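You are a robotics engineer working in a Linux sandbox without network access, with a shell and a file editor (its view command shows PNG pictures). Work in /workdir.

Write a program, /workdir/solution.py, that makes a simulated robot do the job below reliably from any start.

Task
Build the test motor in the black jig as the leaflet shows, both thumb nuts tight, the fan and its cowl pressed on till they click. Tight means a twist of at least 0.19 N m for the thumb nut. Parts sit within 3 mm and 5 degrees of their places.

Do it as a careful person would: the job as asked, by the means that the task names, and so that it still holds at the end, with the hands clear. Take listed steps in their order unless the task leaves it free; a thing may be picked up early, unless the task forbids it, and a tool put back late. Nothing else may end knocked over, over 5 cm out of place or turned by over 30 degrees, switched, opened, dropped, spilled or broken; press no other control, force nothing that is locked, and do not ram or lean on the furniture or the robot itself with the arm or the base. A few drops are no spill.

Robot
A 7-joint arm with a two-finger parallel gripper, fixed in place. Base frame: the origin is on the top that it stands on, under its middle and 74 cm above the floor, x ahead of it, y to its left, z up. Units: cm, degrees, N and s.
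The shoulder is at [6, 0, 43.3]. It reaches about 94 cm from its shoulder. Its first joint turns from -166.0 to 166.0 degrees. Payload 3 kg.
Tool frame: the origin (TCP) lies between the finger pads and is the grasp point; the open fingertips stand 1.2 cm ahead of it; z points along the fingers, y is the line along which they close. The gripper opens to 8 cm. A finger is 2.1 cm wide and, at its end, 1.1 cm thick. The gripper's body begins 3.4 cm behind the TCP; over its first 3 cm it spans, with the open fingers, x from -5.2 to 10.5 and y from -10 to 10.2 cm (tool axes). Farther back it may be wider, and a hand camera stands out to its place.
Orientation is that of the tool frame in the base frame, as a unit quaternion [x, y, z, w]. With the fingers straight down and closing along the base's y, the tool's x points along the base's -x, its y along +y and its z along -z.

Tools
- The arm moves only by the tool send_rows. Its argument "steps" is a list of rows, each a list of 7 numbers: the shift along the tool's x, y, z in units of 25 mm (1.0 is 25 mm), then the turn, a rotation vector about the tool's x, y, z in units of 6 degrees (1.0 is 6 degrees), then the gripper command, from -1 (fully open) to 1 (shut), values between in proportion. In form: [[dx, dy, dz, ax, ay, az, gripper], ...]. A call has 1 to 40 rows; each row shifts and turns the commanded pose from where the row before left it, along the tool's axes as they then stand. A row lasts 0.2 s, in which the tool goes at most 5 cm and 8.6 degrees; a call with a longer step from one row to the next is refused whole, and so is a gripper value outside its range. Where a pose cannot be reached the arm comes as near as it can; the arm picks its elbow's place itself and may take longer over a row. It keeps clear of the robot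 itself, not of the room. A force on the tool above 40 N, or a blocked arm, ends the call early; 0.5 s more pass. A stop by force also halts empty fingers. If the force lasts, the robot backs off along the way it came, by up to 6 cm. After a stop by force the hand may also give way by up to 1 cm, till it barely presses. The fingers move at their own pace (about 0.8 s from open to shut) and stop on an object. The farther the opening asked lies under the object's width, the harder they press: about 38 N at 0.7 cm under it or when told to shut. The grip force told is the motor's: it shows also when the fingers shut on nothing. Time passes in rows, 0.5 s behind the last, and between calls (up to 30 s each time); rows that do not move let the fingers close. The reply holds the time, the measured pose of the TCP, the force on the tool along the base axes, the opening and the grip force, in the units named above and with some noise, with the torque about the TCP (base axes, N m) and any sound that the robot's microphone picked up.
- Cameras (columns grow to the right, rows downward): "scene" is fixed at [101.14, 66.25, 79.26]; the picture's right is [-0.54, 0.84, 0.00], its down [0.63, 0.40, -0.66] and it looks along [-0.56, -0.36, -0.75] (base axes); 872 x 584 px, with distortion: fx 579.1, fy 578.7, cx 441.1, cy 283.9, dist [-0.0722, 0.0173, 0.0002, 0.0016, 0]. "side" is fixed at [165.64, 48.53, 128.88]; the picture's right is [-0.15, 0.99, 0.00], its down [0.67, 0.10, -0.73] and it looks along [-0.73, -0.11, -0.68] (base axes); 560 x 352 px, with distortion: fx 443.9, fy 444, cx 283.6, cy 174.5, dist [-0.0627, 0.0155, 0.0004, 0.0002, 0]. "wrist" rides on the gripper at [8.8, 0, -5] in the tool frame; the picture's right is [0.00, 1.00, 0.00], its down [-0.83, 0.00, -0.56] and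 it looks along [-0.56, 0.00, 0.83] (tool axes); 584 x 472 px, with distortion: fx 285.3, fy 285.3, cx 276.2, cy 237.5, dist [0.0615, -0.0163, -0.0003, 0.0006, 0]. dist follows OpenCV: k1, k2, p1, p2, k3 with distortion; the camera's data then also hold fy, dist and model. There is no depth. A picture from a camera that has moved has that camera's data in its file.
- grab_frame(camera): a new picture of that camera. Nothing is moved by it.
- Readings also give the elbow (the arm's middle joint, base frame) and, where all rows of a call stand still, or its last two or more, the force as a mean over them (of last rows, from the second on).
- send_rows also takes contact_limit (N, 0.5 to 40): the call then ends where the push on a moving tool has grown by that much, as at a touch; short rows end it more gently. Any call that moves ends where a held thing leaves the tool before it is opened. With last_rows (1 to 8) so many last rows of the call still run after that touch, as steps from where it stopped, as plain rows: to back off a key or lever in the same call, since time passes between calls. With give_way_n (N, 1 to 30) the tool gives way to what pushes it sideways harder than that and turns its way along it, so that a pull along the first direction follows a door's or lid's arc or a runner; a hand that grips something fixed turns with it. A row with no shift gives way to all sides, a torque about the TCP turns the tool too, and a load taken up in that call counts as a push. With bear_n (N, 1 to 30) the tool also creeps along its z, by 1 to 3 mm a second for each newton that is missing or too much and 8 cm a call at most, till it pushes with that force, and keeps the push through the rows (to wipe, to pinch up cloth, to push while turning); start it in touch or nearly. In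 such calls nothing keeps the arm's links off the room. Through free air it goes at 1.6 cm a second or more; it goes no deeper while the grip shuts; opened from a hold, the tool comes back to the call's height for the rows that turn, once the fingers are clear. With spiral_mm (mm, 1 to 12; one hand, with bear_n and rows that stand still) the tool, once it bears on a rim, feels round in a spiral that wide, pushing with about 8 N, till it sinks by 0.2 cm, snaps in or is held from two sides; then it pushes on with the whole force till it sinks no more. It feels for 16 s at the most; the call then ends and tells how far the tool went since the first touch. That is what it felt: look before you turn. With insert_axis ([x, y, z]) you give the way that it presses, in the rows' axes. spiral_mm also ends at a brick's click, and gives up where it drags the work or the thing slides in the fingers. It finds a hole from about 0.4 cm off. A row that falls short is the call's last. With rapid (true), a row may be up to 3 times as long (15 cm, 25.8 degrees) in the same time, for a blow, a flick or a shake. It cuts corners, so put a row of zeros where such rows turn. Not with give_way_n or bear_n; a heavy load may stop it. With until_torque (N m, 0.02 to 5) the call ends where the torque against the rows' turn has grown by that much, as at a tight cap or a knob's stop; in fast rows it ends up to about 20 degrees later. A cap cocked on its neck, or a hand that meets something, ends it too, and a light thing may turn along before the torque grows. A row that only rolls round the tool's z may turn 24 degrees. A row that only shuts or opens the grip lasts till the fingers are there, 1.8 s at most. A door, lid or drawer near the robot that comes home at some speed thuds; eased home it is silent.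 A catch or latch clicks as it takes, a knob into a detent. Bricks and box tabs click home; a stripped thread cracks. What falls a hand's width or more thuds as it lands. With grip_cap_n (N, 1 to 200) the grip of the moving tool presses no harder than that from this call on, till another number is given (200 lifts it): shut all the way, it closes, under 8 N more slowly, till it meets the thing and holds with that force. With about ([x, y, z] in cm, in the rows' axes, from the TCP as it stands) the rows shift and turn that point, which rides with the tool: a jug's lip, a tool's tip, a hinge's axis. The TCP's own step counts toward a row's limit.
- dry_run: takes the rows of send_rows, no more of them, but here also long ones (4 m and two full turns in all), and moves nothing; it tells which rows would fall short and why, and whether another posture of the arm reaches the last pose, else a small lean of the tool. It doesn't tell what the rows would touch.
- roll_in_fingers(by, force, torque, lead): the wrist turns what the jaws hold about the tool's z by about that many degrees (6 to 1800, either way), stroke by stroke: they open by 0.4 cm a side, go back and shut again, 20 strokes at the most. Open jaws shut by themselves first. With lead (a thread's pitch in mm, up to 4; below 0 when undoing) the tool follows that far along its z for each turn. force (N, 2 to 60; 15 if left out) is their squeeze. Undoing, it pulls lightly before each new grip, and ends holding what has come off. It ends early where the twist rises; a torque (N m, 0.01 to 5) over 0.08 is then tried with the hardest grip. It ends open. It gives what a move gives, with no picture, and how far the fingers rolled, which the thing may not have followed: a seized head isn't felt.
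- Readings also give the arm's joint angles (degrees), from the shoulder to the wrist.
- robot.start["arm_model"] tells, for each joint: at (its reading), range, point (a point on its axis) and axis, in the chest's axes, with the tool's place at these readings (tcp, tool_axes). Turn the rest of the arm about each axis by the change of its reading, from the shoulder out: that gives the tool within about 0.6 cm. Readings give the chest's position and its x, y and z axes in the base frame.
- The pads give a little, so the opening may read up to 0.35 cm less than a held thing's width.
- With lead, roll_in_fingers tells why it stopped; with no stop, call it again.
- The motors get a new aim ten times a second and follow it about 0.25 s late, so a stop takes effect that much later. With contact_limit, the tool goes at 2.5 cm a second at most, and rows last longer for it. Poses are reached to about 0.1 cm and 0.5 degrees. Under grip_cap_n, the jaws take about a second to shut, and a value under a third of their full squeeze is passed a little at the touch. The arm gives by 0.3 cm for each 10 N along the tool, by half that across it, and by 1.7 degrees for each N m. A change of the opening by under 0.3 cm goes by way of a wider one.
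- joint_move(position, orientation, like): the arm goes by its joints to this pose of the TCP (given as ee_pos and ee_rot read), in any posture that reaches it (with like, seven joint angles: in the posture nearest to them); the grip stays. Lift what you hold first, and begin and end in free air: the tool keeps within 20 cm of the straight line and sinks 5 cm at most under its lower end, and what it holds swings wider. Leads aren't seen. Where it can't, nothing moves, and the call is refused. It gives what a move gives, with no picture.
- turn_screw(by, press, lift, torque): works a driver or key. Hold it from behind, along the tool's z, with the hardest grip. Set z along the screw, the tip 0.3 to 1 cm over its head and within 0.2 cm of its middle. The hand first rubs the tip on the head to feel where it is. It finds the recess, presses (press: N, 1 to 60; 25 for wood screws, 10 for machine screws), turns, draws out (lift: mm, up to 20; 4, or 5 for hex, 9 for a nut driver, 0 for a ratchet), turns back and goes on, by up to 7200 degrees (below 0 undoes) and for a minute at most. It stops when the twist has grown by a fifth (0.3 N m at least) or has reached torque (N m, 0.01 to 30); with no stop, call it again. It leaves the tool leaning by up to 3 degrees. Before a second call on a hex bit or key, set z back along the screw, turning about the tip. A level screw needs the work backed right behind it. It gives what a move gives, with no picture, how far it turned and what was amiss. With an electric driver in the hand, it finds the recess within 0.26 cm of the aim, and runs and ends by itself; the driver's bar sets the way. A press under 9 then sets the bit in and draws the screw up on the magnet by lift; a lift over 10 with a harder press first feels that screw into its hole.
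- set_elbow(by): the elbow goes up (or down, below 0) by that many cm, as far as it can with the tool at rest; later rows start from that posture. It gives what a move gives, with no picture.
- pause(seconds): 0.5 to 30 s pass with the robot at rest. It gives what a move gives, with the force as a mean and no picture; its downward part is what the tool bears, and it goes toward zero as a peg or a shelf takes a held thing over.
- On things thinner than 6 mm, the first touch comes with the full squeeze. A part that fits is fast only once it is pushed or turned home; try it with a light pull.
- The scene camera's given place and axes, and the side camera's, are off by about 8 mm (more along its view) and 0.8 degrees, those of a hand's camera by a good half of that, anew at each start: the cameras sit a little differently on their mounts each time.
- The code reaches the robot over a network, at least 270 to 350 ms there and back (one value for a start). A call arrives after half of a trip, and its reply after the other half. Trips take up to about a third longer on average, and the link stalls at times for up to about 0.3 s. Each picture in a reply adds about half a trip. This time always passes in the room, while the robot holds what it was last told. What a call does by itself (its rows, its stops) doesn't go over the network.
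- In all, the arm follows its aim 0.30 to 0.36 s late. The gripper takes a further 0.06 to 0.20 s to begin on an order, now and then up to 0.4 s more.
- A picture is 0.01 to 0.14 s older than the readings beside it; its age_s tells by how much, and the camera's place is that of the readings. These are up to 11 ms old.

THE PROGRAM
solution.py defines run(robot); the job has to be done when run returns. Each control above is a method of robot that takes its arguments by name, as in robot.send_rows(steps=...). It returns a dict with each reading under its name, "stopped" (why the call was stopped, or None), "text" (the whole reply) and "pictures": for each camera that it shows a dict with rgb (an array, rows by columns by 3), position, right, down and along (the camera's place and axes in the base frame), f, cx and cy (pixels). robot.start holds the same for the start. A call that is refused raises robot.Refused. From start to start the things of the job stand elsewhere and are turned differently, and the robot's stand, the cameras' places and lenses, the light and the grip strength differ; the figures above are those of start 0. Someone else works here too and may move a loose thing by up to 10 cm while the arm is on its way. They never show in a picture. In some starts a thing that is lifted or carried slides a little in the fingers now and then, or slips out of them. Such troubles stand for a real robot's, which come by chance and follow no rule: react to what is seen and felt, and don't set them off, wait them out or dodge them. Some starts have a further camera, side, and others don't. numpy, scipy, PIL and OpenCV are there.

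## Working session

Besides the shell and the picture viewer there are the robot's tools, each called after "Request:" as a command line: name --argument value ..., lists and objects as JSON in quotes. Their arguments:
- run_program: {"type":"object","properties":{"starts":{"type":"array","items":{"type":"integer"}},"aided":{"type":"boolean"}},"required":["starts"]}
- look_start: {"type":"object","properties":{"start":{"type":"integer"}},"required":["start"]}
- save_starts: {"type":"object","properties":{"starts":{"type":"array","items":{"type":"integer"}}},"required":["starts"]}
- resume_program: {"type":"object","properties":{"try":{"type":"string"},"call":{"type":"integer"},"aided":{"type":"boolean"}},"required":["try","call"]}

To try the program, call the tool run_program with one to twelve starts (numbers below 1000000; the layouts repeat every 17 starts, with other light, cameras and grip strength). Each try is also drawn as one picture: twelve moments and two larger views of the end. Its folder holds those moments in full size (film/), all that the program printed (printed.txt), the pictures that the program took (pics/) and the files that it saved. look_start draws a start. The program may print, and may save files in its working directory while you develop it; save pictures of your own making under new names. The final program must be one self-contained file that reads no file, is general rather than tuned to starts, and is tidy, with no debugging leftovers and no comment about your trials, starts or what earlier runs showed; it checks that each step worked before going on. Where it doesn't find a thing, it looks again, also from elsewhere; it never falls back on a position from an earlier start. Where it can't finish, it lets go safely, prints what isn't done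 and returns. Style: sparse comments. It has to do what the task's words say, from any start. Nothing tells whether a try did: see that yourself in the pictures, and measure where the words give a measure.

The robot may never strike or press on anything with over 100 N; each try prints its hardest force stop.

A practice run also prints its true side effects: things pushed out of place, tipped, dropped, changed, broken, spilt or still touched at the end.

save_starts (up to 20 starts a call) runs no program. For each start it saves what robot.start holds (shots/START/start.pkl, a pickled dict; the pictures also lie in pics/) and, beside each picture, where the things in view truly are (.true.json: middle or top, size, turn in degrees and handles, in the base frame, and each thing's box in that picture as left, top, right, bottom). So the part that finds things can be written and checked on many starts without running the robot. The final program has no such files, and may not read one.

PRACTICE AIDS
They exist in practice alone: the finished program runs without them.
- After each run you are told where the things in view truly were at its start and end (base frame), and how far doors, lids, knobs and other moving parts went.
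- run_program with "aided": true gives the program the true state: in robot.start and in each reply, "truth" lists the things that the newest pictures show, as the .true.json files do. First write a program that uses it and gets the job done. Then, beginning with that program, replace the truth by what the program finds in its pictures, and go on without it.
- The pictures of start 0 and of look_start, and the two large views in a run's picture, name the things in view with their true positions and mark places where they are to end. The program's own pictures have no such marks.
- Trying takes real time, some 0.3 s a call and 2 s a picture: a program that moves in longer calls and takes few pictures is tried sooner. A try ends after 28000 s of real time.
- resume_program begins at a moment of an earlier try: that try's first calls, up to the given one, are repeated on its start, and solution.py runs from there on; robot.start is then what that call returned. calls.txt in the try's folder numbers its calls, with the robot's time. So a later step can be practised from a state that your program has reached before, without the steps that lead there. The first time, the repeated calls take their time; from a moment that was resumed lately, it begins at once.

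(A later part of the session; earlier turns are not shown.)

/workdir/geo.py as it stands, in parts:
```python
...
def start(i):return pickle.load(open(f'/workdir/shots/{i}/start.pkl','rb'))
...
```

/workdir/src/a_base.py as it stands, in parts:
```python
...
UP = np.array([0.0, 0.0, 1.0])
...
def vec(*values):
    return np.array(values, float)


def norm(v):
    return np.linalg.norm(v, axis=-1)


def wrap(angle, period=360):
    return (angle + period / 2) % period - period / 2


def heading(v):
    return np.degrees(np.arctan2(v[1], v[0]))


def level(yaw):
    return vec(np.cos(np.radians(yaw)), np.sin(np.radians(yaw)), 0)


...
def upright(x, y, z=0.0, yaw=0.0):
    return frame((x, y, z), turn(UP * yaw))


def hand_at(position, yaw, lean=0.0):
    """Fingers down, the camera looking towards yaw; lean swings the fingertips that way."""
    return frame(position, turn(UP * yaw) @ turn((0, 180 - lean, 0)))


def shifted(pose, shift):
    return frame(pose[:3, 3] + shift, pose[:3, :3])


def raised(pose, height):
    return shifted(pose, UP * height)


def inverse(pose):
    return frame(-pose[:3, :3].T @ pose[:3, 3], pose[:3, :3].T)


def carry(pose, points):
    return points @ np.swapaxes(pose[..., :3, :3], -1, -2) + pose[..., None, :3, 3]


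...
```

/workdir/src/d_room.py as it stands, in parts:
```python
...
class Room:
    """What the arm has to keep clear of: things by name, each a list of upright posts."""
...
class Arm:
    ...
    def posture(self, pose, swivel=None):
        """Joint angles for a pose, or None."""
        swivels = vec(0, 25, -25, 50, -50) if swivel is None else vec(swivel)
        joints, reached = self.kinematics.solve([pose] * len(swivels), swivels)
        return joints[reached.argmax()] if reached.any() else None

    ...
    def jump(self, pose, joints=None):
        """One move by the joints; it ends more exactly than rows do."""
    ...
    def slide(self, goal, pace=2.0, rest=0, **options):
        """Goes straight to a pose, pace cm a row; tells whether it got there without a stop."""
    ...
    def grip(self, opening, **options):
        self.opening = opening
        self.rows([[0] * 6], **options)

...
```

```bash
cd /workdir && cat src/c_kin.py src/d_room.py src/x_dev.py main0.py
```

```text
# ---------------------------------------------------------------- arm geometry

class Kinematics:
    def __init__(self, start):
        model, chest = start["arm_model"], vec(*start["chest position"])
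        self.at = vec(*model["at"])
        self.low, self.high = np.array(model["range"], float).T
        self.points = np.array(model["point"]) + chest
        self.axes = np.array(model["axis"]) / norm(model["axis"])[:, None]
        self.tool = frame(model["tcp"] + chest, turn(rotvec(np.array(model["tool_axes"]).T)))
        self.shoulder = self.points[0]

    def forward(self, joints):
        """Tool poses, joint points and joint axes for rows of joint angles."""
        pose = np.tile(np.eye(4), (len(joints), 1, 1))
        points, axes = [], []
        for point, axis, angle in zip(self.points, self.axes, (joints - self.at).T):
            points.append(pose[:, :3, :3] @ point + pose[:, :3, 3])
            axes.append(pose[:, :3, :3] @ axis)
            step = np.tile(np.eye(4), (len(joints), 1, 1))
            step[:, :3, :3] = turn(angle[:, None] * axis)
            step[:, :3, 3] = point - step[:, :3, :3] @ point
            pose = pose @ step
        return pose @ self.tool, np.stack(points, 1), np.stack(axes, 1)

    def solve(self, poses, swivel=0.0):
        """Elbow-up joint angles with the third joint at swivel, and which poses they reach."""
        poses = np.array(poses).reshape(-1, 4, 4)
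        wrist = poses[:, :3, 3] - 20 * poses[:, :3, 2] - self.shoulder
        joints = np.tile(vec(0, 35, 0, 115, 0, 30, 0), (len(poses), 1))
        joints[:, 2] = swivel
        joints[:, 0] = heading(wrist.T) - 0.7 * joints[:, 2]
        yaw = heading(poses[:, :3, 1].T) - 90
        joints[:, 6] = wrap(heading(wrist.T) - yaw + 45) - 45
        free = [0, 1, 3, 4, 5, 6]
        for _ in range(40):
            tool, points, axes = self.forward(joints)
            spin = np.radians(rotvec(poses[:, :3, :3] @ tool[:, :3, :3].transpose(0, 2, 1)))
            error = np.c_[poses[:, :3, 3] - tool[:, :3, 3], 20 * spin]
            jacobian = np.concatenate([np.cross(axes, tool[:, None, :3, 3] - points), 20 * axes], 2)[:, free]
            normal = jacobian @ jacobian.transpose(0, 2, 1) + 0.3 * np.eye(6)
            step = np.degrees(np.linalg.solve(normal, jacobian @ error[..., None])[..., 0])
            joints[:, free] += step / np.maximum(1, abs(step).max(1) / 20)[:, None]
            joints = np.clip(joints, self.low + 3, self.high - 3)
            joints[:, 3] = np.maximum(joints[:, 3], 34)
        return joints, norm(error) < 0.05


def shell(low, high, step=1.0):
    """Points on the faces of a box."""
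    ticks = [np.linspace(a, b, int(np.ceil(abs(b - a) / step)) + 1) for a, b in zip(low, high)]
    grid = np.stack(np.meshgrid(*ticks), -1).reshape(-1, 3)
    return grid[(np.isclose(grid, low) | np.isclose(grid, high)).any(1)]


def palm_points():
    body = shell((-1, -10.3, -10), (1, 10.3, -3.7), 1.05)
    body[:, 0] *= np.interp(body[:, 2], (-10, -3.7), (3.1, 2.0))
    stalk = np.linspace((3, 0, -8.7), (8, 0, -6.3), 6)
    return np.vstack([body, shell((-5.2, -1.7, -7.5), (-2.8, 1.7, -3.4), 1.2),
                      shell((7.7, -1.4, -7.4), (10.6, 1.4, -3.8), 1.4), stalk])


PALM = palm_points()


def finger_points(opening):
    finger = shell((-1.05, 0, -3.7), (1.05, 1, 1.2), 0.7)
    finger[:, 1] = opening / 2 + finger[:, 1] * np.interp(finger[:, 2], (-3, -1, 1.2), (2.6, 1.3, 1.1))
    return np.vstack([finger, finger * (1, -1, 1)])


def link_balls(tool, points, axes):
    """Centres and radii of balls that cover the wrist, the forearm and the elbow."""
    elbow, wrist, flange = points[:, 3], points[:, 4], points[:, 6]
    on_tool = carry(tool, vec((0, 0, -13), (0, 0, -18), (0, 0, -24), (-4.2, -4.2, -12.7)))
    on_arm = [wrist, wrist + 7 * axes[:, 5], (wrist + flange) / 2, wrist - 10 * axes[:, 4] + 6 * axes[:, 5],
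              wrist - 19 * axes[:, 4], wrist - 28 * axes[:, 4], elbow]
    radii = vec(4.8, 5, 5.5, 3.6, 6, 6, 6, 5.5, 6.5, 7, 10)
    return np.concatenate([on_tool, np.stack(on_arm, 1)], 1), radii


# ---------------------------------------------------------------- obstacles

def box_gap(points, low, high):
    out = np.maximum(low - points, points - high)
    return norm(np.maximum(out, 0)) + np.minimum(out.max(-1), 0)


def post_gap(points, x, y, radius, top):
    side, above = np.hypot(points[..., 0] - x, points[..., 1] - y) - radius, points[..., 2] - top
    return np.hypot(np.maximum(side, 0), np.maximum(above, 0)) + np.minimum(np.maximum(side, above), 0)


PLATE = vec(-19, -13, 6.5), vec(15.3, 21, 10)
STAND_POSTS = [(0, 0, 10.5, 7), (6, 0, 7.5, 48), (-2, 0, 9.5, 24), (-14.5, 17, 5.5, 150)]


class Room:
    """What the arm has to keep clear of: things by name, each a list of upright posts."""

    def __init__(self):
        self.things = {}
        self.leaflet = None

    def gaps(self, points, skip=()):
        gap = box_gap(points, *PLATE)
        low, high = points.reshape(-1, 3).min(0), points.reshape(-1, 3).max(0)
        posts = STAND_POSTS + [p for name, posts in self.things.items() if name not in skip for p in posts]
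        for x, y, radius, top in posts:
            if box_gap(vec(x, y, min(top, low[2])), low, high) < radius + 12:
                gap = np.minimum(gap, post_gap(points, x, y, radius, top))
        if self.leaflet is not None:
            x, y, z = np.moveaxis((points - self.leaflet[:3, 3]) @ self.leaflet[:3, :3], -1, 0)
            sheet = np.max([abs(x) - 21, z - 26.5, 0.452 * z - 0.892 * y], 0)
            gap = np.minimum(gap, np.minimum(sheet - 1, 18 - y))
        return gap


# ---------------------------------------------------------------- moving

class Arm:
    def __init__(self, robot, room):
        self.robot, self.room = robot, room
        self.kinematics = Kinematics(robot.start)
        self.opening = 8.0
        self.load = np.zeros((0, 3))
        self.note(robot.start)
        self.pose = self.measured

    def note(self, reply):
        self.reply = reply
        self.measured = frame(reply["ee_pos"], Rotation.from_quat(reply["ee_rot"]).as_matrix())
        self.joints = vec(*reply["joint angles"])
        self.width = reply["grip_width"]
        self.force = vec(*reply.get("mean force", reply["contact_force"]))
        return reply

    def clearance(self, joints, opening=None, skip=(), load=None):
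        """For rows of joint angles, the least gap to the room; the bench counts 2 cm lower."""
        tool, points, axes = self.kinematics.forward(joints)
        fingers = finger_points(self.width if opening is None else opening)
        hand = carry(tool, np.vstack([PALM, fingers, self.load if load is None else load]))
        centres, radii = link_balls(tool, points, axes)
        floor = np.minimum(hand[..., 2].min(1), (centres[..., 2] - radii).min(1) - 1)
        return np.min([self.room.gaps(hand, skip).min(1), (self.room.gaps(centres, skip) - radii).min(1),
                       np.where(floor > 0.1, floor + 2, floor - 0.1)], 0)

    def posture(self, pose, swivel=None):
        """Joint angles for a pose, or None."""
        swivels = vec(0, 25, -25, 50, -50) if swivel is None else vec(swivel)
        joints, reached = self.kinematics.solve([pose] * len(swivels), swivels)
        return joints[reached.argmax()] if reached.any() else None

    def sweep(self, route):
        legs = [np.linspace(a, b, int(abs(b - a).max() / 2) + 2) for a, b in zip(route, route[1:])]
        return np.vstack(legs)

    def routes(self, goal, joints):
        yield [(goal, joints)]
        here = self.pose
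        lowest = min(here[2, 3], goal[2, 3])
        for height in [lowest + 3, lowest + 6, lowest + 10, lowest + 15, 32, 40]:
            ends = [raised(p, max(0, height - p[2, 3])) for p in (here, goal)]
            vias = [(p, self.posture(p, q[2])) for p, q, end in zip(ends, (self.joints, joints), (here, goal))
                    if p[2, 3] > end[2, 3] + 0.5]
            yield vias + [(goal, joints)]
            if height > 25:
                middle = hand_at(self.hub + UP * height, heading(self.hub))
                split = int(ends[0][2, 3] > here[2, 3] + 0.5)
                yield vias[:split] + [(middle, self.posture(middle))] + vias[split:] + [(goal, joints)]

    def travel(self, goal, joints=None, skip=(), margin=1.5):
        """Goes through free air to a pose, by the first route that keeps clear of the room."""
        joints = self.posture(goal) if joints is None else joints
        if joints is None:
            raise Failed("a pose is out of reach")
        enough = min(margin, self.clearance(np.array([self.joints, joints]), skip=skip).min() - 0.15)
        best, best_gap = None, -np.inf
        for route in self.routes(goal, joints):
            if all(q is not None for _, q in route):
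                gap = self.clearance(self.sweep([self.joints] + [q for _, q in route]), skip=skip).min()
                if gap > best_gap:
                    best, best_gap = route, gap
                if gap >= enough:
                    break
        if best_gap < min(enough, 0.3):
            raise Failed("no clear way for the arm")
        for pose, q in best:
            self.jump(pose, q)

    def jump(self, pose, joints=None):
        """One move by the joints; it ends more exactly than rows do."""
        joints = self.joints if joints is None else joints
        try:
            self.note(self.robot.joint_move(position=pose[:3, 3].tolist(), like=joints.tolist(),
                                            orientation=Rotation.from_matrix(pose[:3, :3]).as_quat().tolist()))
        except self.robot.Refused as refusal:
            raise Failed(f"a move was refused: {refusal}")
        self.pose = self.measured if self.reply["stopped"] else pose
        if self.reply["stopped"]:
            raise Failed(f"a move was stopped: {self.reply['stopped']}")

    def rows(self, rows, **options):
        grip = float(np.clip(1 - self.opening / 4, -1, 1))
        return self.note(self.robot.send_rows(steps=[[*map(float, row), grip] for row in rows], **options))

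    def slide(self, goal, pace=2.0, rest=0, **options):
        """Goes straight to a pose, pace cm a row; tells whether it got there without a stop."""
        start = self.pose
        shift, spin = goal[:3, 3] - start[:3, 3], rotvec(start[:3, :3].T @ goal[:3, :3])
        count = int(np.clip(np.ceil(max(norm(shift) / pace, norm(spin) / 6)), 1, 40 - rest))
        rows = [[*(shift @ start[:3, :3] @ turn(spin * i / count) / count / 2.5), *(spin / count / 6)]
                for i in range(count)]
        self.rows(rows + [[0] * 6] * rest, **options)
        if self.reply["stopped"]:
            done = (self.measured[:3, 3] - start[:3, 3]) @ shift / max(shift @ shift, 1e-6)
            goal = frame(start[:3, 3] + shift * done, start[:3, :3] @ turn(spin * np.clip(done, 0, 1)))
        self.pose = goal
        return not self.reply["stopped"]

    def grip(self, opening, **options):
        self.opening = opening
        self.rows([[0] * 6], **options)

    def feel(self):
        self.note(self.robot.pause(seconds=0.5))
        return self.force

import pickle
np.set_printoptions(precision=2,suppress=True,linewidth=170)
CAMP=vec(8.6,0,-5.07)
def snap(arm,name,cam='wrist'):
    d=arm.robot.grab_frame(camera=cam);p=d['pictures'][cam]
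    if name:pickle.dump(dict(pic=p,pose=arm.pose,meas=arm.measured,q=arm.joints,truth=d.get('truth'),w=arm.width),open(name+'.pkl','wb'))
    return d
def truth_room(robot,jig):
    room=Room()
    for i,t in enumerate(robot.start['truth']):
        c=t['centre']
        if t['name']=='leaflet':room.leaflet=upright(*(vec(*c)+level(t['yaw']-90)*9.65)[:2],0,t['yaw'])
        elif 'shield' in t['name'] or 'glass' in t['name']:
            room.things[i]=[(*(vec(*c)+level(t['yaw'])*s)[:2],r,t['size'][2] if s or 'front' not in t['name'] else 1.6) for s,r in((0,2.9),(4.5,1.5),(-4.5,1.5))]
        else:room.things[i]=[(c[0],c[1],t['size'][0]/2,t['size'][2])]
    room.things['jig']=[(*(vec(*jig[:2],0)+level(jig[2])*s)[:2],4.5,3.8) for s in(-5,0,5)]
    return room
def aim(point,yaw,lean,dist):
    T=hand_at((0,0,0),yaw,lean);R=T[:3,:3]
    return shifted(T,point-R@vec(-.5628,0,.8266)*dist-R@CAMP)
def say(arm,tag):print(tag,'z',round(arm.measured[2,3],2),'cmd',round(arm.pose[2,3],2),'F',arm.force,'w',arm.width,arm.reply['gripper_force'],(arm.reply['stopped'] or '')[:60],[l for l in arm.reply['text'].split('\n') if not re.match('clock|ee_|contact_f|mean f|torque|grip|joint|elbow|chest|stopped',l)])
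def run(robot):
    J=upright(39.6,31.11,0,45.04)
    room=truth_room(robot,(39.6,31.1,45));room.leaflet=upright(8.6,42.3,0,46);room.things['block']=[(38,54,4,4)]
    arm=Arm(robot,room);arm.hub=vec(40,30,0)
    T0=robot.start['truth']
    def now(i):
        t=[t for t in snap(arm,None,'scene')['truth'] if t['name']==T0[i]['name']]
        return min(t,key=lambda t:norm(vec(*t['centre'])-T0[i]['centre']))
    def build(i,name,gx,gz,width,seat,enter,rel,sx=0,push=6):
        for k in range(3):
            t=now(i);P=upright(*t['centre'][:2],0,t['yaw']);c=carry(P,vec(gx,0,gz)[None])[0];az=heading(c-(6,0,0))
            yaws=[t['yaw']+rel+k*180 for k in(0,1)] if 'shield' in name else [az+k for k in(0,30,-30,60,-60,90,-90)]
            if name=='front shield':yaws=yaws[:1]
            yaws.sort(key=lambda y:abs(wrap(y-az)))
            for y in yaws:
                G=hand_at(c,y);q=arm.posture(G)
                if q is not None and arm.clearance(q[None],min(8,width+2),skip=(i,))[0]>1:break
            else:print('no grasp')
            arm.travel(raised(G,t['size'][2]-gz+3))
            if norm(vec(*now(i)['centre'])-t['centre'])<.15:break
        arm.grip(min(8,width+2));snap(arm,f'{i}_pre');arm.jump(G,q);arm.grip(0);say(arm,name+' gripped');snap(arm,f'{i}_grip')
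        H=inverse(G)@P;del room.things[i]
        arm.slide(raised(G,4));say(arm,' lifted');snap(arm,f'{i}_lift')
        arm.load=carry(H,SHAPES[name].lines[::4,:3])
        S=J@upright(sx,0,seat)
        if 'shield' in name:W=min([S@upright(0,0,0,a)@inverse(H) for a in(0,180)],key=lambda W:W[:3,0]@level(45))
        else:W=hand_at(S[:3,3]+UP*gz,45+rel)
        arm.travel(raised(W,16-seat if i else 5));arm.jump(raised(W,enter+.5));say(arm,' hover');snap(arm,f'{i}_hover');print('   ',now2(name,i))
        arm.slide(raised(W,-.4),pace=.3,contact_limit=push);say(arm,f' down (want {W[2,3]:.2f})');arm.feel();say(arm,' feel');snap(arm,f'{i}_down');print('   ',now2(name,i))
        arm.load=np.zeros((0,3));return W
    def now2(name,i):return [(t['centre'],t['yaw'],t['tilt'],t['foot_top_z']) for t in snap(arm,None,'scene')['truth'] if t['name']==T0[i]['name']]
    def leave(i,width,up):
        arm.grip(min(8,width+1.2));arm.slide(shifted(arm.pose,UP*(up-arm.pose[2,3])));say(arm,' left');snap(arm,f'{i}_left');print('   ',now2('',i))
        room.things['motor']=[(*(J[:3,3]+level(45)*s)[:2],r,14.3) for s,r in((0,3),(4.6,1.3),(-4.6,1.3))]
    build(0,'front shield',4.6,6.3,1.1,3,.8,-90);leave(0,1.1,18)
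    build(1,'bearing',0,1.82,2.6,3.75,.6,41);leave(1,2.6,18)
    build(2,'stator',0,4.6,4.6,4,1,41);leave(2,4.6,18)
    build(3,'rotor',0,9.6,1,1.75,3.2,41);leave(3,1,18)
    build(4,'bearing',0,1.7,2.6,9.4,3.7,41);leave(4,2.6,18)
    build(5,'housing',0,5.8,5.6,4,6.7,41);leave(5,5.6,18)
    build(6,'rear shield',0,1.6,5.7,9.9,3,0);leave(6,5.7,18)
    for i,sx in((7,4.6),(8,-4.6)):
        build(i,'nut',0,2.7,2.5,11.2,1.2,0,sx,push=4)
        for k in range(4):
            arm.note(robot.roll_in_fingers(by=1800,lead=1,torque=.25));arm.pose=arm.measured;say(arm,' roll');print('   ',now2('',i))
        leave(i,2.5,18)
    build(9,'fan',0,2.25,1.6,11.75,1.3,0,push=25);leave(9,1.6,18)
    build(10,'cowl',0,2.3,5.7,11.2,2.6,0,push=25);leave(10,5.7,20)
```

```bash
cd /workdir && cat dev.py mont.py geo.py; ls runs; ls runs/009_start15 runs/009_start15/film; cat runs/009_start15/printed.txt; cat shots/15/*.true.json | head -60; ls shots/15 shots/15/*
```

```text
import pickle,glob,json,time,os
for _f in ('a_base','b_see','c_kin','d_room'):exec(open(f'/workdir/src/{_f}.py').read())
from mont import mont
np.set_printoptions(precision=3,suppress=True,linewidth=170)
NOM=frame((8.6,0,-5.07),np.array([[0,1,0],[-.8266,0,-.5628],[-.5628,0,.8266]]).T)
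def nudge(T,x):return T@frame(x[:3],turn(x[3:6]))
def loadv(f,mount=NOM):
    d=pickle.load(open(f,'rb'));v=View(d['pic']);v.hand=d['pose'];v.given=v.pose;v.pose=v.hand@mount;v.truth=d.get('truth');v.name=os.path.basename(f)[:-4]
    for s in(1,-1):
        F=finger_points(d['w']);F=F[F[:,1]*s>0];F=np.vstack([F,F-(0,0,2)])
        cv2.fillConvexPoly(v.free,cv2.convexHull(v.project(carry(v.hand,F)).astype(np.int32)),0)
    v.free=cv2.erode(v.free,np.ones((13,13)))
    return v
def over(v,P,size=420,c=None,r=None):
    u=v.project(P)
    if c is None: c=(u.max(0)+u.min(0))/2;r=(u.max(0)-u.min(0)).max()/2*1.15
    s=size/2/r
    im=cv2.warpAffine(np.ascontiguousarray(v.rgb[...,::-1]),np.array([[-s,0,size/2+s*c[0]],[0,-s,size/2+s*c[1]]]),(size,size),flags=cv2.INTER_CUBIC)
    im=(255*(im/255)**.7).astype(np.uint8)
    for w in (c-u)*s+size/2: cv2.circle(im,(int(w[0]*16),int(w[1]*16)),14,(255,0,255),-1,cv2.LINE_AA,4)
    return im
import cv2,numpy as np,sys
def mont(ims,cols,out=None):
    h=max(i.shape[0] for i in ims);w=max(i.shape[1] for i in ims)
    rows=(len(ims)+cols-1)//cols
    M=np.zeros((rows*h,cols*w,3),np.uint8)
    for k,i in enumerate(ims):
        if i.ndim==2:i=cv2.cvtColor(i,cv2.COLOR_GRAY2BGR)
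        M[k//cols*h:k//cols*h+i.shape[0],k%cols*w:k%cols*w+i.shape[1]]=i
    if out:cv2.imwrite(out,M)
    return M
import numpy as np,cv2,pickle,json
A=np.array
def K(p):return A([[p['f'],0,p['cx']],[0,p['fy'],p['cy']],[0,0,1.]])
def CR(p):return A([p['right'],p['down'],p['along']],float)
def proj(p,X):
    X=np.asarray(X,float);c=(X-p['position'])@CR(p).T
    x,y=c[...,0]/c[...,2],c[...,1]/c[...,2];k1,k2,p1,p2,k3=p['dist'];r=x*x+y*y;d=1+k1*r+k2*r*r
    return np.stack([(x*d+2*p1*x*y+p2*(r+2*x*x))*p['f']+p['cx'],(y*d+p1*(r+2*y*y)+2*p2*x*y)*p['fy']+p['cy']],-1)
def ray(p,uv):
    n=cv2.undistortPoints(A(uv,float).reshape(-1,1,2),K(p),A(p['dist'],float)).reshape(-1,2)
    return np.c_[n,np.ones(len(n))]@CR(p)
def onz(p,uv,z):
    d=ray(p,uv);return p['position']+d*((z-p['position'][2])/d[:,2:])
def ortho(p,x0,x1,y0,y1,z,s):
    X,Y=np.meshgrid(np.arange(x0,x1,1/s),np.arange(y1,y0,-1/s))
    uv=proj(p,np.stack([X,Y,X*0+z],-1)).astype(np.float32)
    return cv2.remap(np.ascontiguousarray(p['rgb'][...,::-1]),uv[...,0],uv[...,1],cv2.INTER_CUBIC)
def start(i):return pickle.load(open(f'/workdir/shots/{i}/start.pkl','rb'))
def truth(i):return json.load(open(f'/workdir/shots/{i}/pics/000_scene.true.json'))['things']
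002_start4
003_start4
005_start15
006_start15
007_start15
008_start15
009_start15
runs/009_start15:
0_down.pkl
0_grip.pkl
0_hover.pkl
0_left.pkl
0_lift.pkl
0_pre.pkl
1_grip.pkl
1_lift.pkl
1_pre.pkl
calls.txt
film
film.png
pics
printed.txt
solution.py

runs/009_start15/film:
00_0s.png
01_0s.png
02_9s.png
03_14s.png
04_15s.png
05_20s.png
06_25s.png
07_30s.png
08_30s.png
09_36s.png
10_47s.png
11_49s.png
front shield gripped z 6.22 cmd 6.3 F [ 0.06  0.01 -0.06] w 1.01 40.0  []
 lifted z 10.16 cmd 10.3 F [ 0.2 -0.1 -1.4] w 1.01 40.2  []
 hover z 10.54 cmd 10.6 F [-0.7  0.4 -1.9] w 1.01 39.9  []
    [([39.6, 31.1, 9.0], 45.0, 0, [4.3, 13.7])]
 down (want 9.30) z 9.26 cmd 9.26 F [-0.9 -0.4 -1.8] w 1.01 40.3 stopped in row 6: the force on the tool changed by as much a []
 feel z 9.22 cmd 9.26 F [ 0.3  -0.02 -1.68] w 1.01 40.4  []
    [([39.5, 31.1, 7.7], 45.0, 0, [3.0, 12.4])]
 left z 17.92 cmd 18.0 F [0.1 0.  0.4] w 2.34 0.2  []
    [([39.5, 31.1, 7.7], 45.0, 0, [3.0, 12.4])]
no grasp
bearing gripped z 3.0 cmd 1.82 F [-3.98 -1.79 31.5 ] w 0.0 27.8  []
 lifted z 5.76 cmd 5.82 F [-0.5 -0.4  0.6] w 0.0 27.9  []
Traceback (most recent call last):
  File "solution.py", line 524, in run
    build(1,'bearing',0,1.82,2.6,3.75,.6,41);leave(1,2.6,18)
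    ~~~~~^^^^^^^^^^^^^^^^^^^^^^^^^^^^^^^^^^^
  File "solution.py", line 516, in build
    arm.travel(raised(W,16-seat if i else 5));arm.jump(raised(W,enter+.5));say(arm,' hover');snap(arm,f'{i}_hover');print('   ',now2(name,i))
                                              ~~~~~~~~^^^^^^^^^^^^^^^^^^^^
  File "solution.py", line 440, in jump
    raise Failed(f"a move was stopped: {self.reply['stopped']}")
<run_path>.Failed: a move was stopped: the force on the tool passed its limit at 40 N (the readings are from after the stop); the commanded pose is now the measured one
shots/15/start.pkl

shots/15:
pics
start.pkl

shots/15/pics:
000_scene.json
000_scene.png
000_scene.true.json
000_side.json
000_side.png
000_side.true.json
000_wrist.json
000_wrist.png
000_wrist.true.jsoncat: 'shots/15/*.true.json': No such file or directory
```

View /workdir/runs/009_start15/film.png

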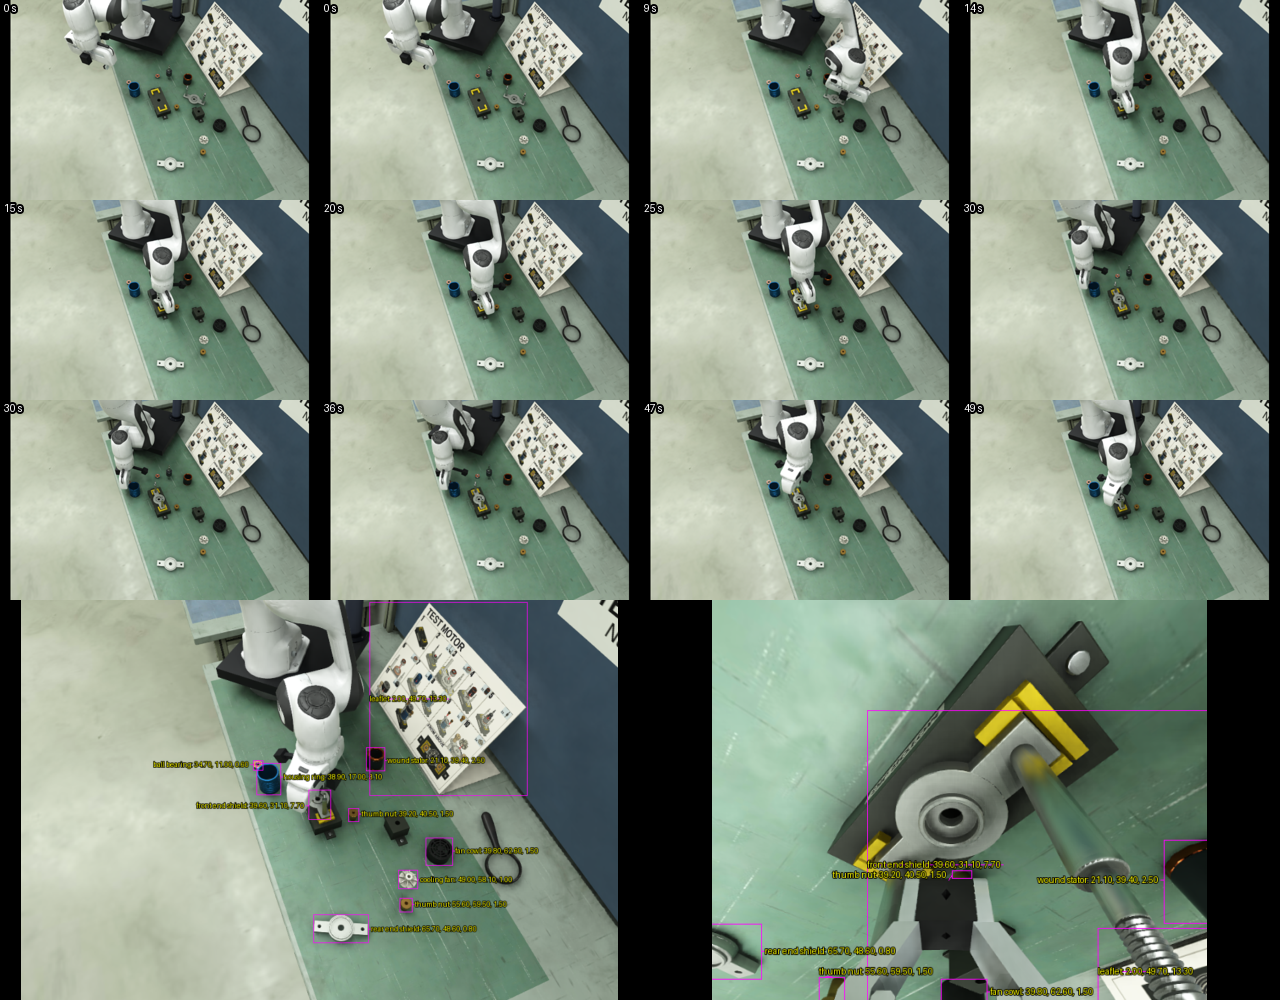

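```bash
cd /workdir && tail -12 runs/009_start15/calls.txt | cut -c1-400; python3 -c "
import json
for t in json.load(open('shots/15/pics/000_scene.true.json'))['things']:print(t)
"
```

```text
26 30.4 s grab_frame
27 32.1 s send_rows
28 32.4 s grab_frame
29 33.8 s joint_move
30 35.5 s send_rows
31 35.9 s grab_frame
32 37.4 s send_rows
33 37.7 s grab_frame
34 41.3 s joint_move
35 45.5 s joint_move
36 47.2 s joint_move
37 48.9 s joint_move
{'name': 'front end shield', 'centre': [30.2, 46.6, 4.7], 'size': [11.4, 5.7, 9.4], 'yaw': 86.0, 'tilt': 0, 'foot_top_z': [0.0, 9.4], 'box': [504, 249, 571, 309]}
{'name': 'ball bearing', 'centre': [34.7, 11.0, 0.6], 'size': [2.6, 2.6, 1.2], 'yaw': 113.0, 'tilt': 0, 'foot_top_z': [0.0, 1.2], 'box': [339, 234, 353, 248]}
{'name': 'wound stator', 'centre': [21.1, 39.4, 2.5], 'size': [4.6, 4.6, 5.0], 'yaw': 100.0, 'tilt': 0, 'foot_top_z': [0.0, 5.0], 'box': [504, 215, 531, 249]}
{'name': 'motor rotor', 'centre': [23.1, 29.4, 5.7], 'size': [3.1, 3.1, 11.3], 'yaw': 141.0, 'tilt': 0, 'foot_top_z': [0.0, 11.3], 'box': [454, 189, 472, 233]}
{'name': 'ball bearing', 'centre': [24.4, 23.2, 0.6], 'size': [2.6, 2.6, 1.2], 'yaw': -169.0, 'tilt': 0, 'foot_top_z': [0.0, 1.2], 'box': [423, 215, 437, 230]}
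{'name': 'housing ring', 'centre': [39.0, 17.1, 3.1], 'size': [5.6, 5.6, 6.2], 'yaw': 39.0, 'tilt': 0, 'foot_top_z': [0.0, 6.2], 'box': [344, 239, 379, 285]}
{'name': 'rear end shield', 'centre': [65.7, 48.6, 0.8], 'size': [11.4, 5.7, 1.6], 'yaw': -69.0, 'tilt': 0, 'foot_top_z': [0.0, 1.6], 'box': [427, 459, 507, 500]}
{'name': 'thumb nut', 'centre': [39.2, 40.5, 1.5], 'size': [2.5, 2.5, 3.0], 'yaw': 4.0, 'tilt': 0, 'foot_top_z': [0.0, 3.0], 'box': [478, 304, 493, 323]}
{'name': 'thumb nut', 'centre': [55.6, 59.5, 1.5], 'size': [2.5, 2.5, 3.0], 'yaw': -130.0, 'tilt': 0, 'foot_top_z': [0.0, 3.0], 'box': [553, 435, 571, 455]}
{'name': 'cooling fan', 'centre': [49.0, 58.1, 1.0], 'size': [4.2, 4.2, 2.0], 'yaw': -125.0, 'tilt': 0, 'foot_top_z': [0.0, 2.0], 'box': [551, 394, 579, 421]}
{'name': 'fan cowl', 'centre': [39.8, 62.6, 1.5], 'size': [5.7, 5.7, 3.0], 'yaw': 107.0, 'tilt': 0, 'foot_top_z': [0.0, 3.0], 'box': [591, 347, 630, 387]}
```

View /workdir/runs/009_start15/film/11_49s.png

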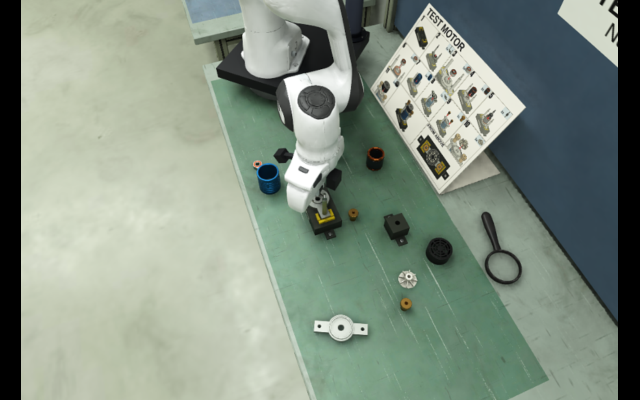

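```bash
cd /workdir && cat runs/009_start15/calls.txt | cut -c1-100 | head -26
cat > mk.sh <<'E'
#!/bin/bash
cd /workdir; cat src/a_base.py src/b_see.py src/b_shapes.py src/c_kin.py src/d_room.py src/x_dev.py "$@" > solution.py; python3 -m py_compile solution.py
E
chmod +x mk.sh
cat > main1.py <<'E'
def run(robot):
    J=upright(39.55,31.11,0,45.04)
    room=Room()
    r=robot.pause(seconds=.5)
    st=dict(robot.start);st.update(r)
    print(list(robot.start.keys()))
    if 'arm_model' not in st: st['arm_model']=pickle.load(open('/workdir/armstart.pkl','rb'))['arm_model']
    robot.start=st
    arm=Arm(robot,room);arm.hub=vec(40,30,0)
    arm.grip(2.6)
    stud=carry(J,vec((4.6,0,0)))[0]
    for r,angs in((4.6,range(-150,181,10)),(3.6,(0,20,40,180,160,140)),(5.6,(0,180)),(6.6,(0,)),(7.6,(0,)),(8.8,(0,10,20))):
      for a in angs:
        c=stud+level(45)*r+UP*10.6
        # stud direction in tool frame = a
        for yaw in np.arange(-180,180,1.):
            T=hand_at(c,yaw);s=carry(inverse(T),stud[None])[0]
            if abs(wrap(heading(s)-a))<.51:break
        q=arm.posture(T)
        if q is None:print(r,a,'no ik');continue
        if abs(q-arm.joints).max()>25:
            arm.jump(raised(arm.pose,8));arm.jump(raised(T,8),q)
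        arm.jump(T,q)
        ok=arm.slide(raised(T,-6.2),pace=.5,contact_limit=2.5)
        f=arm.force.copy();z=arm.measured[2,3];tq=arm.reply['torque']
        print(r,a,'free' if ok else 'hit','toolz %.2f'%(z-12.4),f,tq,s[:2])
        arm.slide(T,pace=2.5)
E
./mk.sh main1.py
```

```text
1 0.2 s grab_frame
2 3.3 s joint_move
3 3.6 s grab_frame
4 5.3 s send_rows
5 5.6 s grab_frame
6 7.2 s joint_move
7 8.7 s send_rows
8 9.0 s grab_frame
9 10.5 s send_rows
10 10.8 s grab_frame
11 12.8 s joint_move
12 14.2 s joint_move
13 14.6 s grab_frame
14 15.0 s grab_frame
15 17.5 s send_rows
16 18.9 s pause
17 19.2 s grab_frame
18 19.6 s grab_frame
19 21.8 s send_rows
20 23.7 s send_rows
21 24.1 s grab_frame
22 24.5 s grab_frame
23 25.1 s grab_frame
24 28.2 s joint_move
25 30.1 s joint_move
26 30.4 s grab_frame
```

Request:
resume_program --try "009_start15" --call 20 --aided true

```text
start 15: the program ran to its end; ended at 326 s after 159 calls; force stops 0; side effects: none; picture: runs/010_start15/film.png
truly, at the start (base frame, cm): front end shield middle [30.2, 46.6, 4.7], turned 86.0 degrees; ball bearing middle [34.7, 11.0, 0.6], turned 113.0 degrees; wound stator middle [21.1, 39.4, 2.5], turned 100.0 degrees; motor rotor middle [23.1, 29.4, 5.7], turned 141.0 degrees; ball bearing middle [24.4, 23.2, 0.6], turned -169.0 degrees; housing ring middle [39.0, 17.1, 3.1], turned 39.0 degrees; rear end shield middle [65.7, 48.6, 0.8], turned -69.0 degrees; thumb nut middle [39.2, 40.5, 1.5], turned 4.0 degrees; thumb nut middle [55.6, 59.5, 1.5], turned -130.0 degrees; cooling fan middle [49.0, 58.1, 1.0], turned -125.0 degrees; fan cowl middle [39.8, 62.6, 1.5], turned 107.0 degrees
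truly, at the end (base frame, cm): front end shield middle [39.6, 31.2, 7.7], turned 46.0 degrees; ball bearing middle [34.7, 11.0, 0.6], turned 113.0 degrees; wound stator middle [21.1, 39.4, 2.5], turned 100.0 degrees; motor rotor middle [23.1, 29.4, 5.7], turned 141.0 degrees; ball bearing middle [24.4, 23.2, 0.6], turned -169.0 degrees; housing ring middle [39.0, 17.1, 3.1], turned 39.0 degrees; rear end shield middle [65.7, 48.6, 0.8], turned -69.0 degrees; thumb nut middle [39.2, 40.5, 1.5], turned 4.0 degrees; thumb nut middle [55.6, 59.5, 1.5], turned -130.0 degrees; cooling fan middle [49.0, 58.1, 1.0], turned -125.0 degrees; fan cowl middle [39.8, 62.6, 1.5], turned 107.0 degrees; magnifying glass middle [32.5, 75.0, 0.9], turned 30.0 degrees
.2 -0.3 -0.1] [0.04, -0.01, 0.08] [ 3.98 -2.3 ]
4.6 -20 hit toolz -7.65 [ 2.1  0.5 -0.1] [0.02, 0.09, 0.03] [ 4.32 -1.57]
4.6 -10 free toolz -8.08 [1.5 1.4 0.3] [-0.08, 0.12, -0.02] [ 4.53 -0.8 ]
4.6 0 hit toolz -7.55 [-0.3  1.  -0.3] [0.03, -0.02, 0.02] [4.6 0. ]
4.6 10 hit toolz -7.07 [-0.6 -0.1  0.5] [0.03, 0.01, -0.01] [4.53 0.8 ]
4.6 20 hit toolz -6.39 [ 0.9  1.1 -0.2] [-0.07, 0.04, -0.04] [4.32 1.57]
4.6 30 hit toolz -5.39 [-0.8 -0.3 -0.4] [0.01, 0.0, 0.01] [3.98 2.3 ]
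4.6 40 hit toolz -4.58 [-0.8 -0.6  0.1] [0.01, -0.04, 0.01] [3.52 2.96]
4.6 50 hit toolz -3.47 [ 0.3 -0.1  1.8] [-0.01, 0.08, 0.02] [2.96 3.52]
4.6 60 hit toolz -3.15 [1.1 0.3 0.8] [-0.02, 0.02, -0.04] [2.3  3.98]
4.6 70 hit toolz -2.71 [0.5 0.8 1. ] [-0.06, 0.02, 0.05] [1.57 4.32]
4.6 80 hit toolz -2.43 [-0.5 -0.5  1.3] [-0.03, 0.03, 0.02] [0.8  4.53]
4.6 90 hit toolz -2.36 [ 0.2 -1.   1.6] [-0.02, 0.03, 0.05] [0.  4.6]
4.6 100 hit toolz -2.48 [-0.6 -0.4  1.5] [0.0, 0.03, -0.02] [-0.8   4.53]
4.6 110 hit toolz -2.67 [0.1 1.3 1. ] [-0.02, 0.02, -0.01] [-1.57  4.32]
4.6 120 hit toolz -2.87 [-0.5  0.   1.1] [-0.02, 0.05, 0.04] [-2.3   3.98]
4.6 130 hit toolz -3.50 [-0.1  0.1  0.1] [0.02, 0.05, 0.04] [-2.96  3.52]
4.6 140 hit toolz -4.05 [-1.   0.  -0.2] [0.03, 0.0, -0.02] [-3.52  2.96]
4.6 150 hit toolz -5.21 [-0.8 -0.3 -0.1] [0.01, 0.05, -0.02] [-3.98  2.3 ]
4.6 160 hit toolz -4.51 [-0.6  0.7  1.6] [-0.01, 0.05, 0.0] [-4.32  1.57]
4.6 170 hit toolz -4.53 [-0.3  0.2  0.5] [-0.01, 0.05, 0.0] [-4.53  0.8 ]
4.6 180 hit toolz -4.52 [ 0.1 -0.2  1.5] [-0.03, 0.05, -0.02] [-4.6 -0. ]
3.6 0 hit toolz -5.69 [-1.7 -0.9  2. ] [-0.05, 0.04, -0.01] [3.6 0. ]
3.6 20 hit toolz -5.66 [-0.5 -0.3  1.6] [-0.07, 0.04, -0.03] [3.38 1.23]
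3.6 40 hit toolz -3.45 [-0.6 -0.5  0.5] [-0.05, 0.04, 0.0] [2.76 2.31]
3.6 180 hit toolz -4.58 [ 0.3 -0.1  1.1] [-0.04, 0.05, 0.04] [-3.6 -0. ]
3.6 160 hit toolz -3.30 [-0.4 -0.4  0.7] [-0.03, 0.03, 0.0] [-3.38  1.23]
3.6 140 hit toolz -3.32 [0.6 0.7 1.3] [-0.01, -0.01, 0.01] [-2.76  2.31]
5.6 0 hit toolz -7.69 [-0.1  0.6  0.1] [-0.05, -0.02, -0.05] [5.6 0. ]
5.6 180 hit toolz -6.76 [ 0.  -0.1 -0.7] [-0.03, 0.04, 0.01] [-5.6 -0. ]
6.6 0 hit toolz -7.39 [-0.8  0.5  1.3] [-0.05, 0.04, 0.02] [6.6 0. ]
7.6 0 hit toolz -6.16 [ 0.3 -0.7  0.3] [-0.01, -0.02, 0.0] [7.6 0. ]
8.8 0 hit toolz -5.27 [ 0.3 -0.2 -0.3] [-0.08, 0.07, 0.0] [8.8 0. ]
8.8 10 hit toolz -7.54 [ 0.4 -0.3  0.5] [0.03, -0.01, -0.01] [8.67 1.53]
8.8 20 free toolz -8.13 [-0.7  1.   0.3] [0.03, 0.0, 0.02] [8.27 3.01]
```

```bash
cd /workdir && head -16 runs/010_start15/printed.txt
```

```text
['stopped', 'text', 'clock', 'ee_pos', 'ee_rot', 'contact_force', 'torque', 'grip_width', 'gripper_force', 'joint angles', 'elbow', "joints allow a turn about the tool's z of", 'chest position', 'chest axes', 'truth', 'pictures', 'arm_model']
4.6 -150 hit toolz -6.42 [-0.3 -0.2  0.1] [-0.03, 0.01, -0.01] [-3.98 -2.3 ]
4.6 -140 hit toolz -5.35 [-0.4  0.2  0.6] [-0.08, 0.03, 0.01] [-3.52 -2.96]
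4.6 -130 hit toolz -3.39 [-0.6  0.2  1.5] [-0.05, 0.06, -0.01] [-2.96 -3.52]
4.6 -120 hit toolz -3.35 [0.2 0.3 1. ] [-0.04, 0.03, 0.0] [-2.3  -3.98]
4.6 -110 hit toolz -3.35 [-0.6  0.9  1.9] [-0.02, 0.03, -0.01] [-1.57 -4.32]
4.6 -100 hit toolz -3.03 [-0.2 -0.4  2.1] [-0.03, 0.07, -0.03] [-0.8  -4.53]
4.6 -90 hit toolz -3.04 [-0.8  0.4  0.7] [-0.06, 0.02, 0.01] [-0.  -4.6]
4.6 -80 hit toolz -3.04 [-0.2 -0.5  0.8] [-0.06, 0.02, 0.02] [ 0.8  -4.53]
4.6 -70 hit toolz -3.23 [0.3 0.7 1.2] [-0.02, 0.03, 0.04] [ 1.57 -4.32]
4.6 -60 hit toolz -3.37 [0.5 0.7 0.6] [-0.06, 0.03, -0.01] [ 2.3  -3.98]
4.6 -50 hit toolz -3.44 [-0.3 -0.3  1.1] [-0.04, 0.07, 0.01] [ 2.96 -3.52]
4.6 -40 hit toolz -4.97 [ 0.2 -0.3 -0.3] [-0.03, -0.02, -0.02] [ 3.52 -2.96]
4.6 -30 hit toolz -6.26 [ 0.2 -0.3 -0.1] [0.04, -0.01, 0.08] [ 3.98 -2.3 ]
4.6 -20 hit toolz -7.65 [ 2.1  0.5 -0.1] [0.02, 0.09, 0.03] [ 4.32 -1.57]
4.6 -10 free toolz -8.08 [1.5 1.4 0.3] [-0.08, 0.12, -0.02] [ 4.53 -0.8 ]
```

View /workdir/runs/010_start15/film.png

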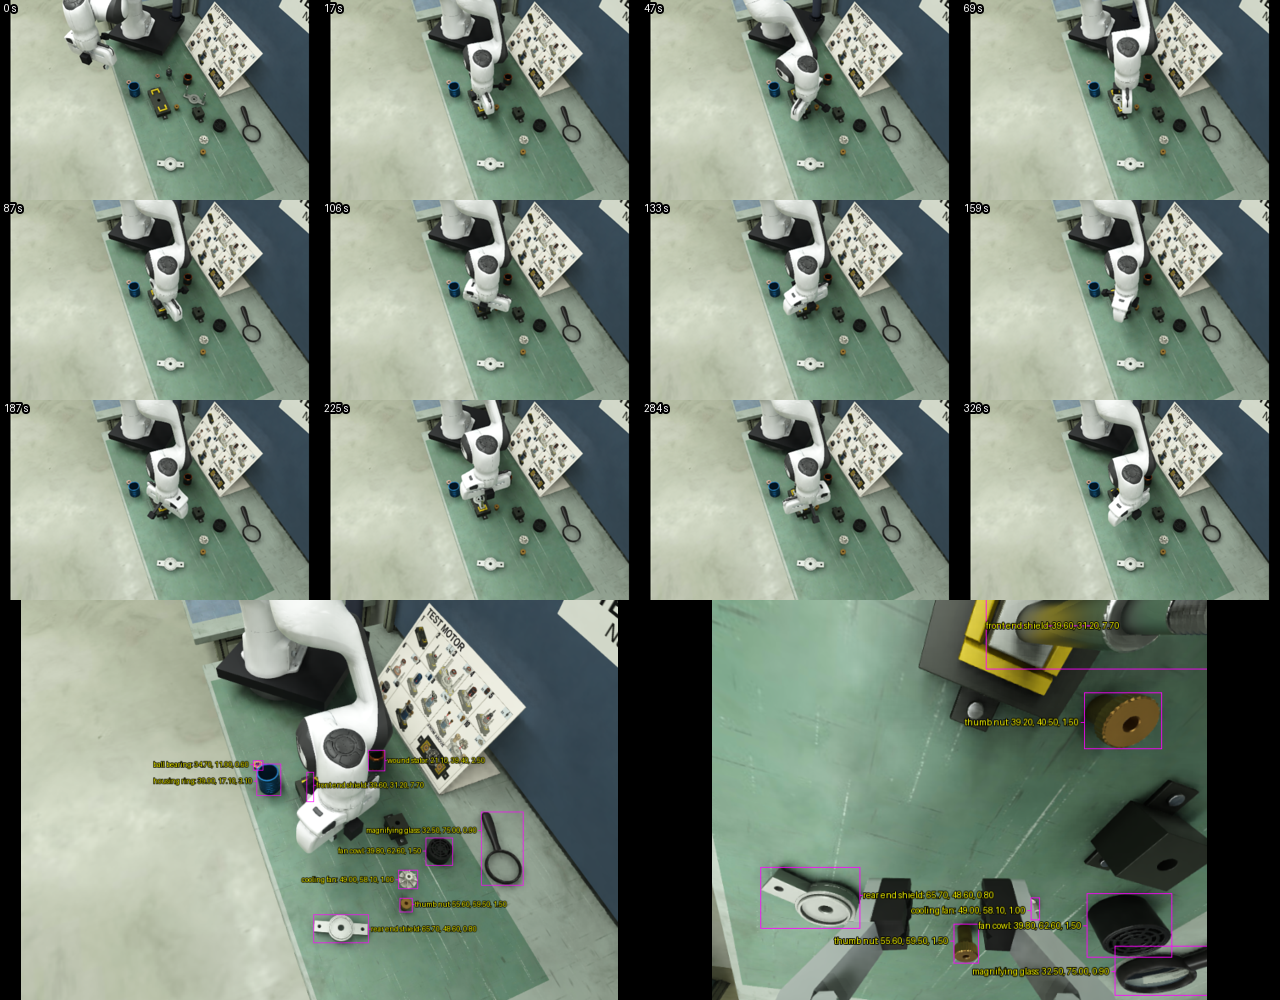

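```bash
cd /workdir && cat > main1.py <<'E'
def run(robot):
    J=upright(39.58,31.11,0,45.04)
    room=Room()
    arm=Arm(robot,room);arm.hub=vec(40,30,0)
    arm.grip(2.6)
    stud=carry(J,vec((4.6,0,0)))[0]
    P=[(0,s*y) for s in(1,-1) for y in(2.9,3.2,3.6,4.0,5.5,7,8.5,9.5,10.1,10.6,11.1)]+[(x,s*y) for s in(1,-1) for x in(2,3.7,-3.7) for y in(5,7,9)]
    P+=[(x,y) for x in(7,8,9,10,10.7,11.2) for y in(0,1.3)]+[(9,-1.3),(9,2),(9,-2),(5.5,1),(5.5,-1)]
    P+=[(-5.3,0),(-6.2,0),(-4.6,1.9),(-4.6,-1.9),(-4.6,-1.6),(-4.6,2.3),(-4.6,-2.3),(-5,-3.5),(-6.5,-4),(-4.5,-5.5),(1.45,2),(-1.45,2),(1.8,2.5)]
    P.sort(key=lambda p:wrap(heading(p)-25))
    for p in P:
        r=norm(vec(*p));a=heading(p)
        c=stud+level(45)*r+UP*(12.9 if r<4.1 else 11)
        for yaw in np.arange(-180,180,.25):
            T=hand_at(c,yaw);s=carry(inverse(T),stud[None])[0]
            if abs(wrap(heading(s)-a))<.13:break
        q=arm.posture(T)
        if q is None:print(p,'no ik');continue
        if abs(q-arm.joints).max()>25 or r<4.1 or arm.pose[2,3]>12:
            arm.jump(shifted(arm.pose,UP*(15-arm.pose[2,3])));arm.jump(shifted(T,UP*(15-T[2,3])),q)
        arm.jump(T,q)
        ok=arm.slide(shifted(T,UP*((5.3 if r<6 else 2.5)-T[2,3]-(2 if 5<r<6 else 0))),pace=.5,contact_limit=2.5)
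        f=arm.force.copy();z=arm.measured[2,3]
        print(p,'free' if ok else 'hit','%.2f'%(z-12.4),f)
        arm.slide(T,pace=2.5)
E
./mk.sh main1.py
```

```text
(no output)
```

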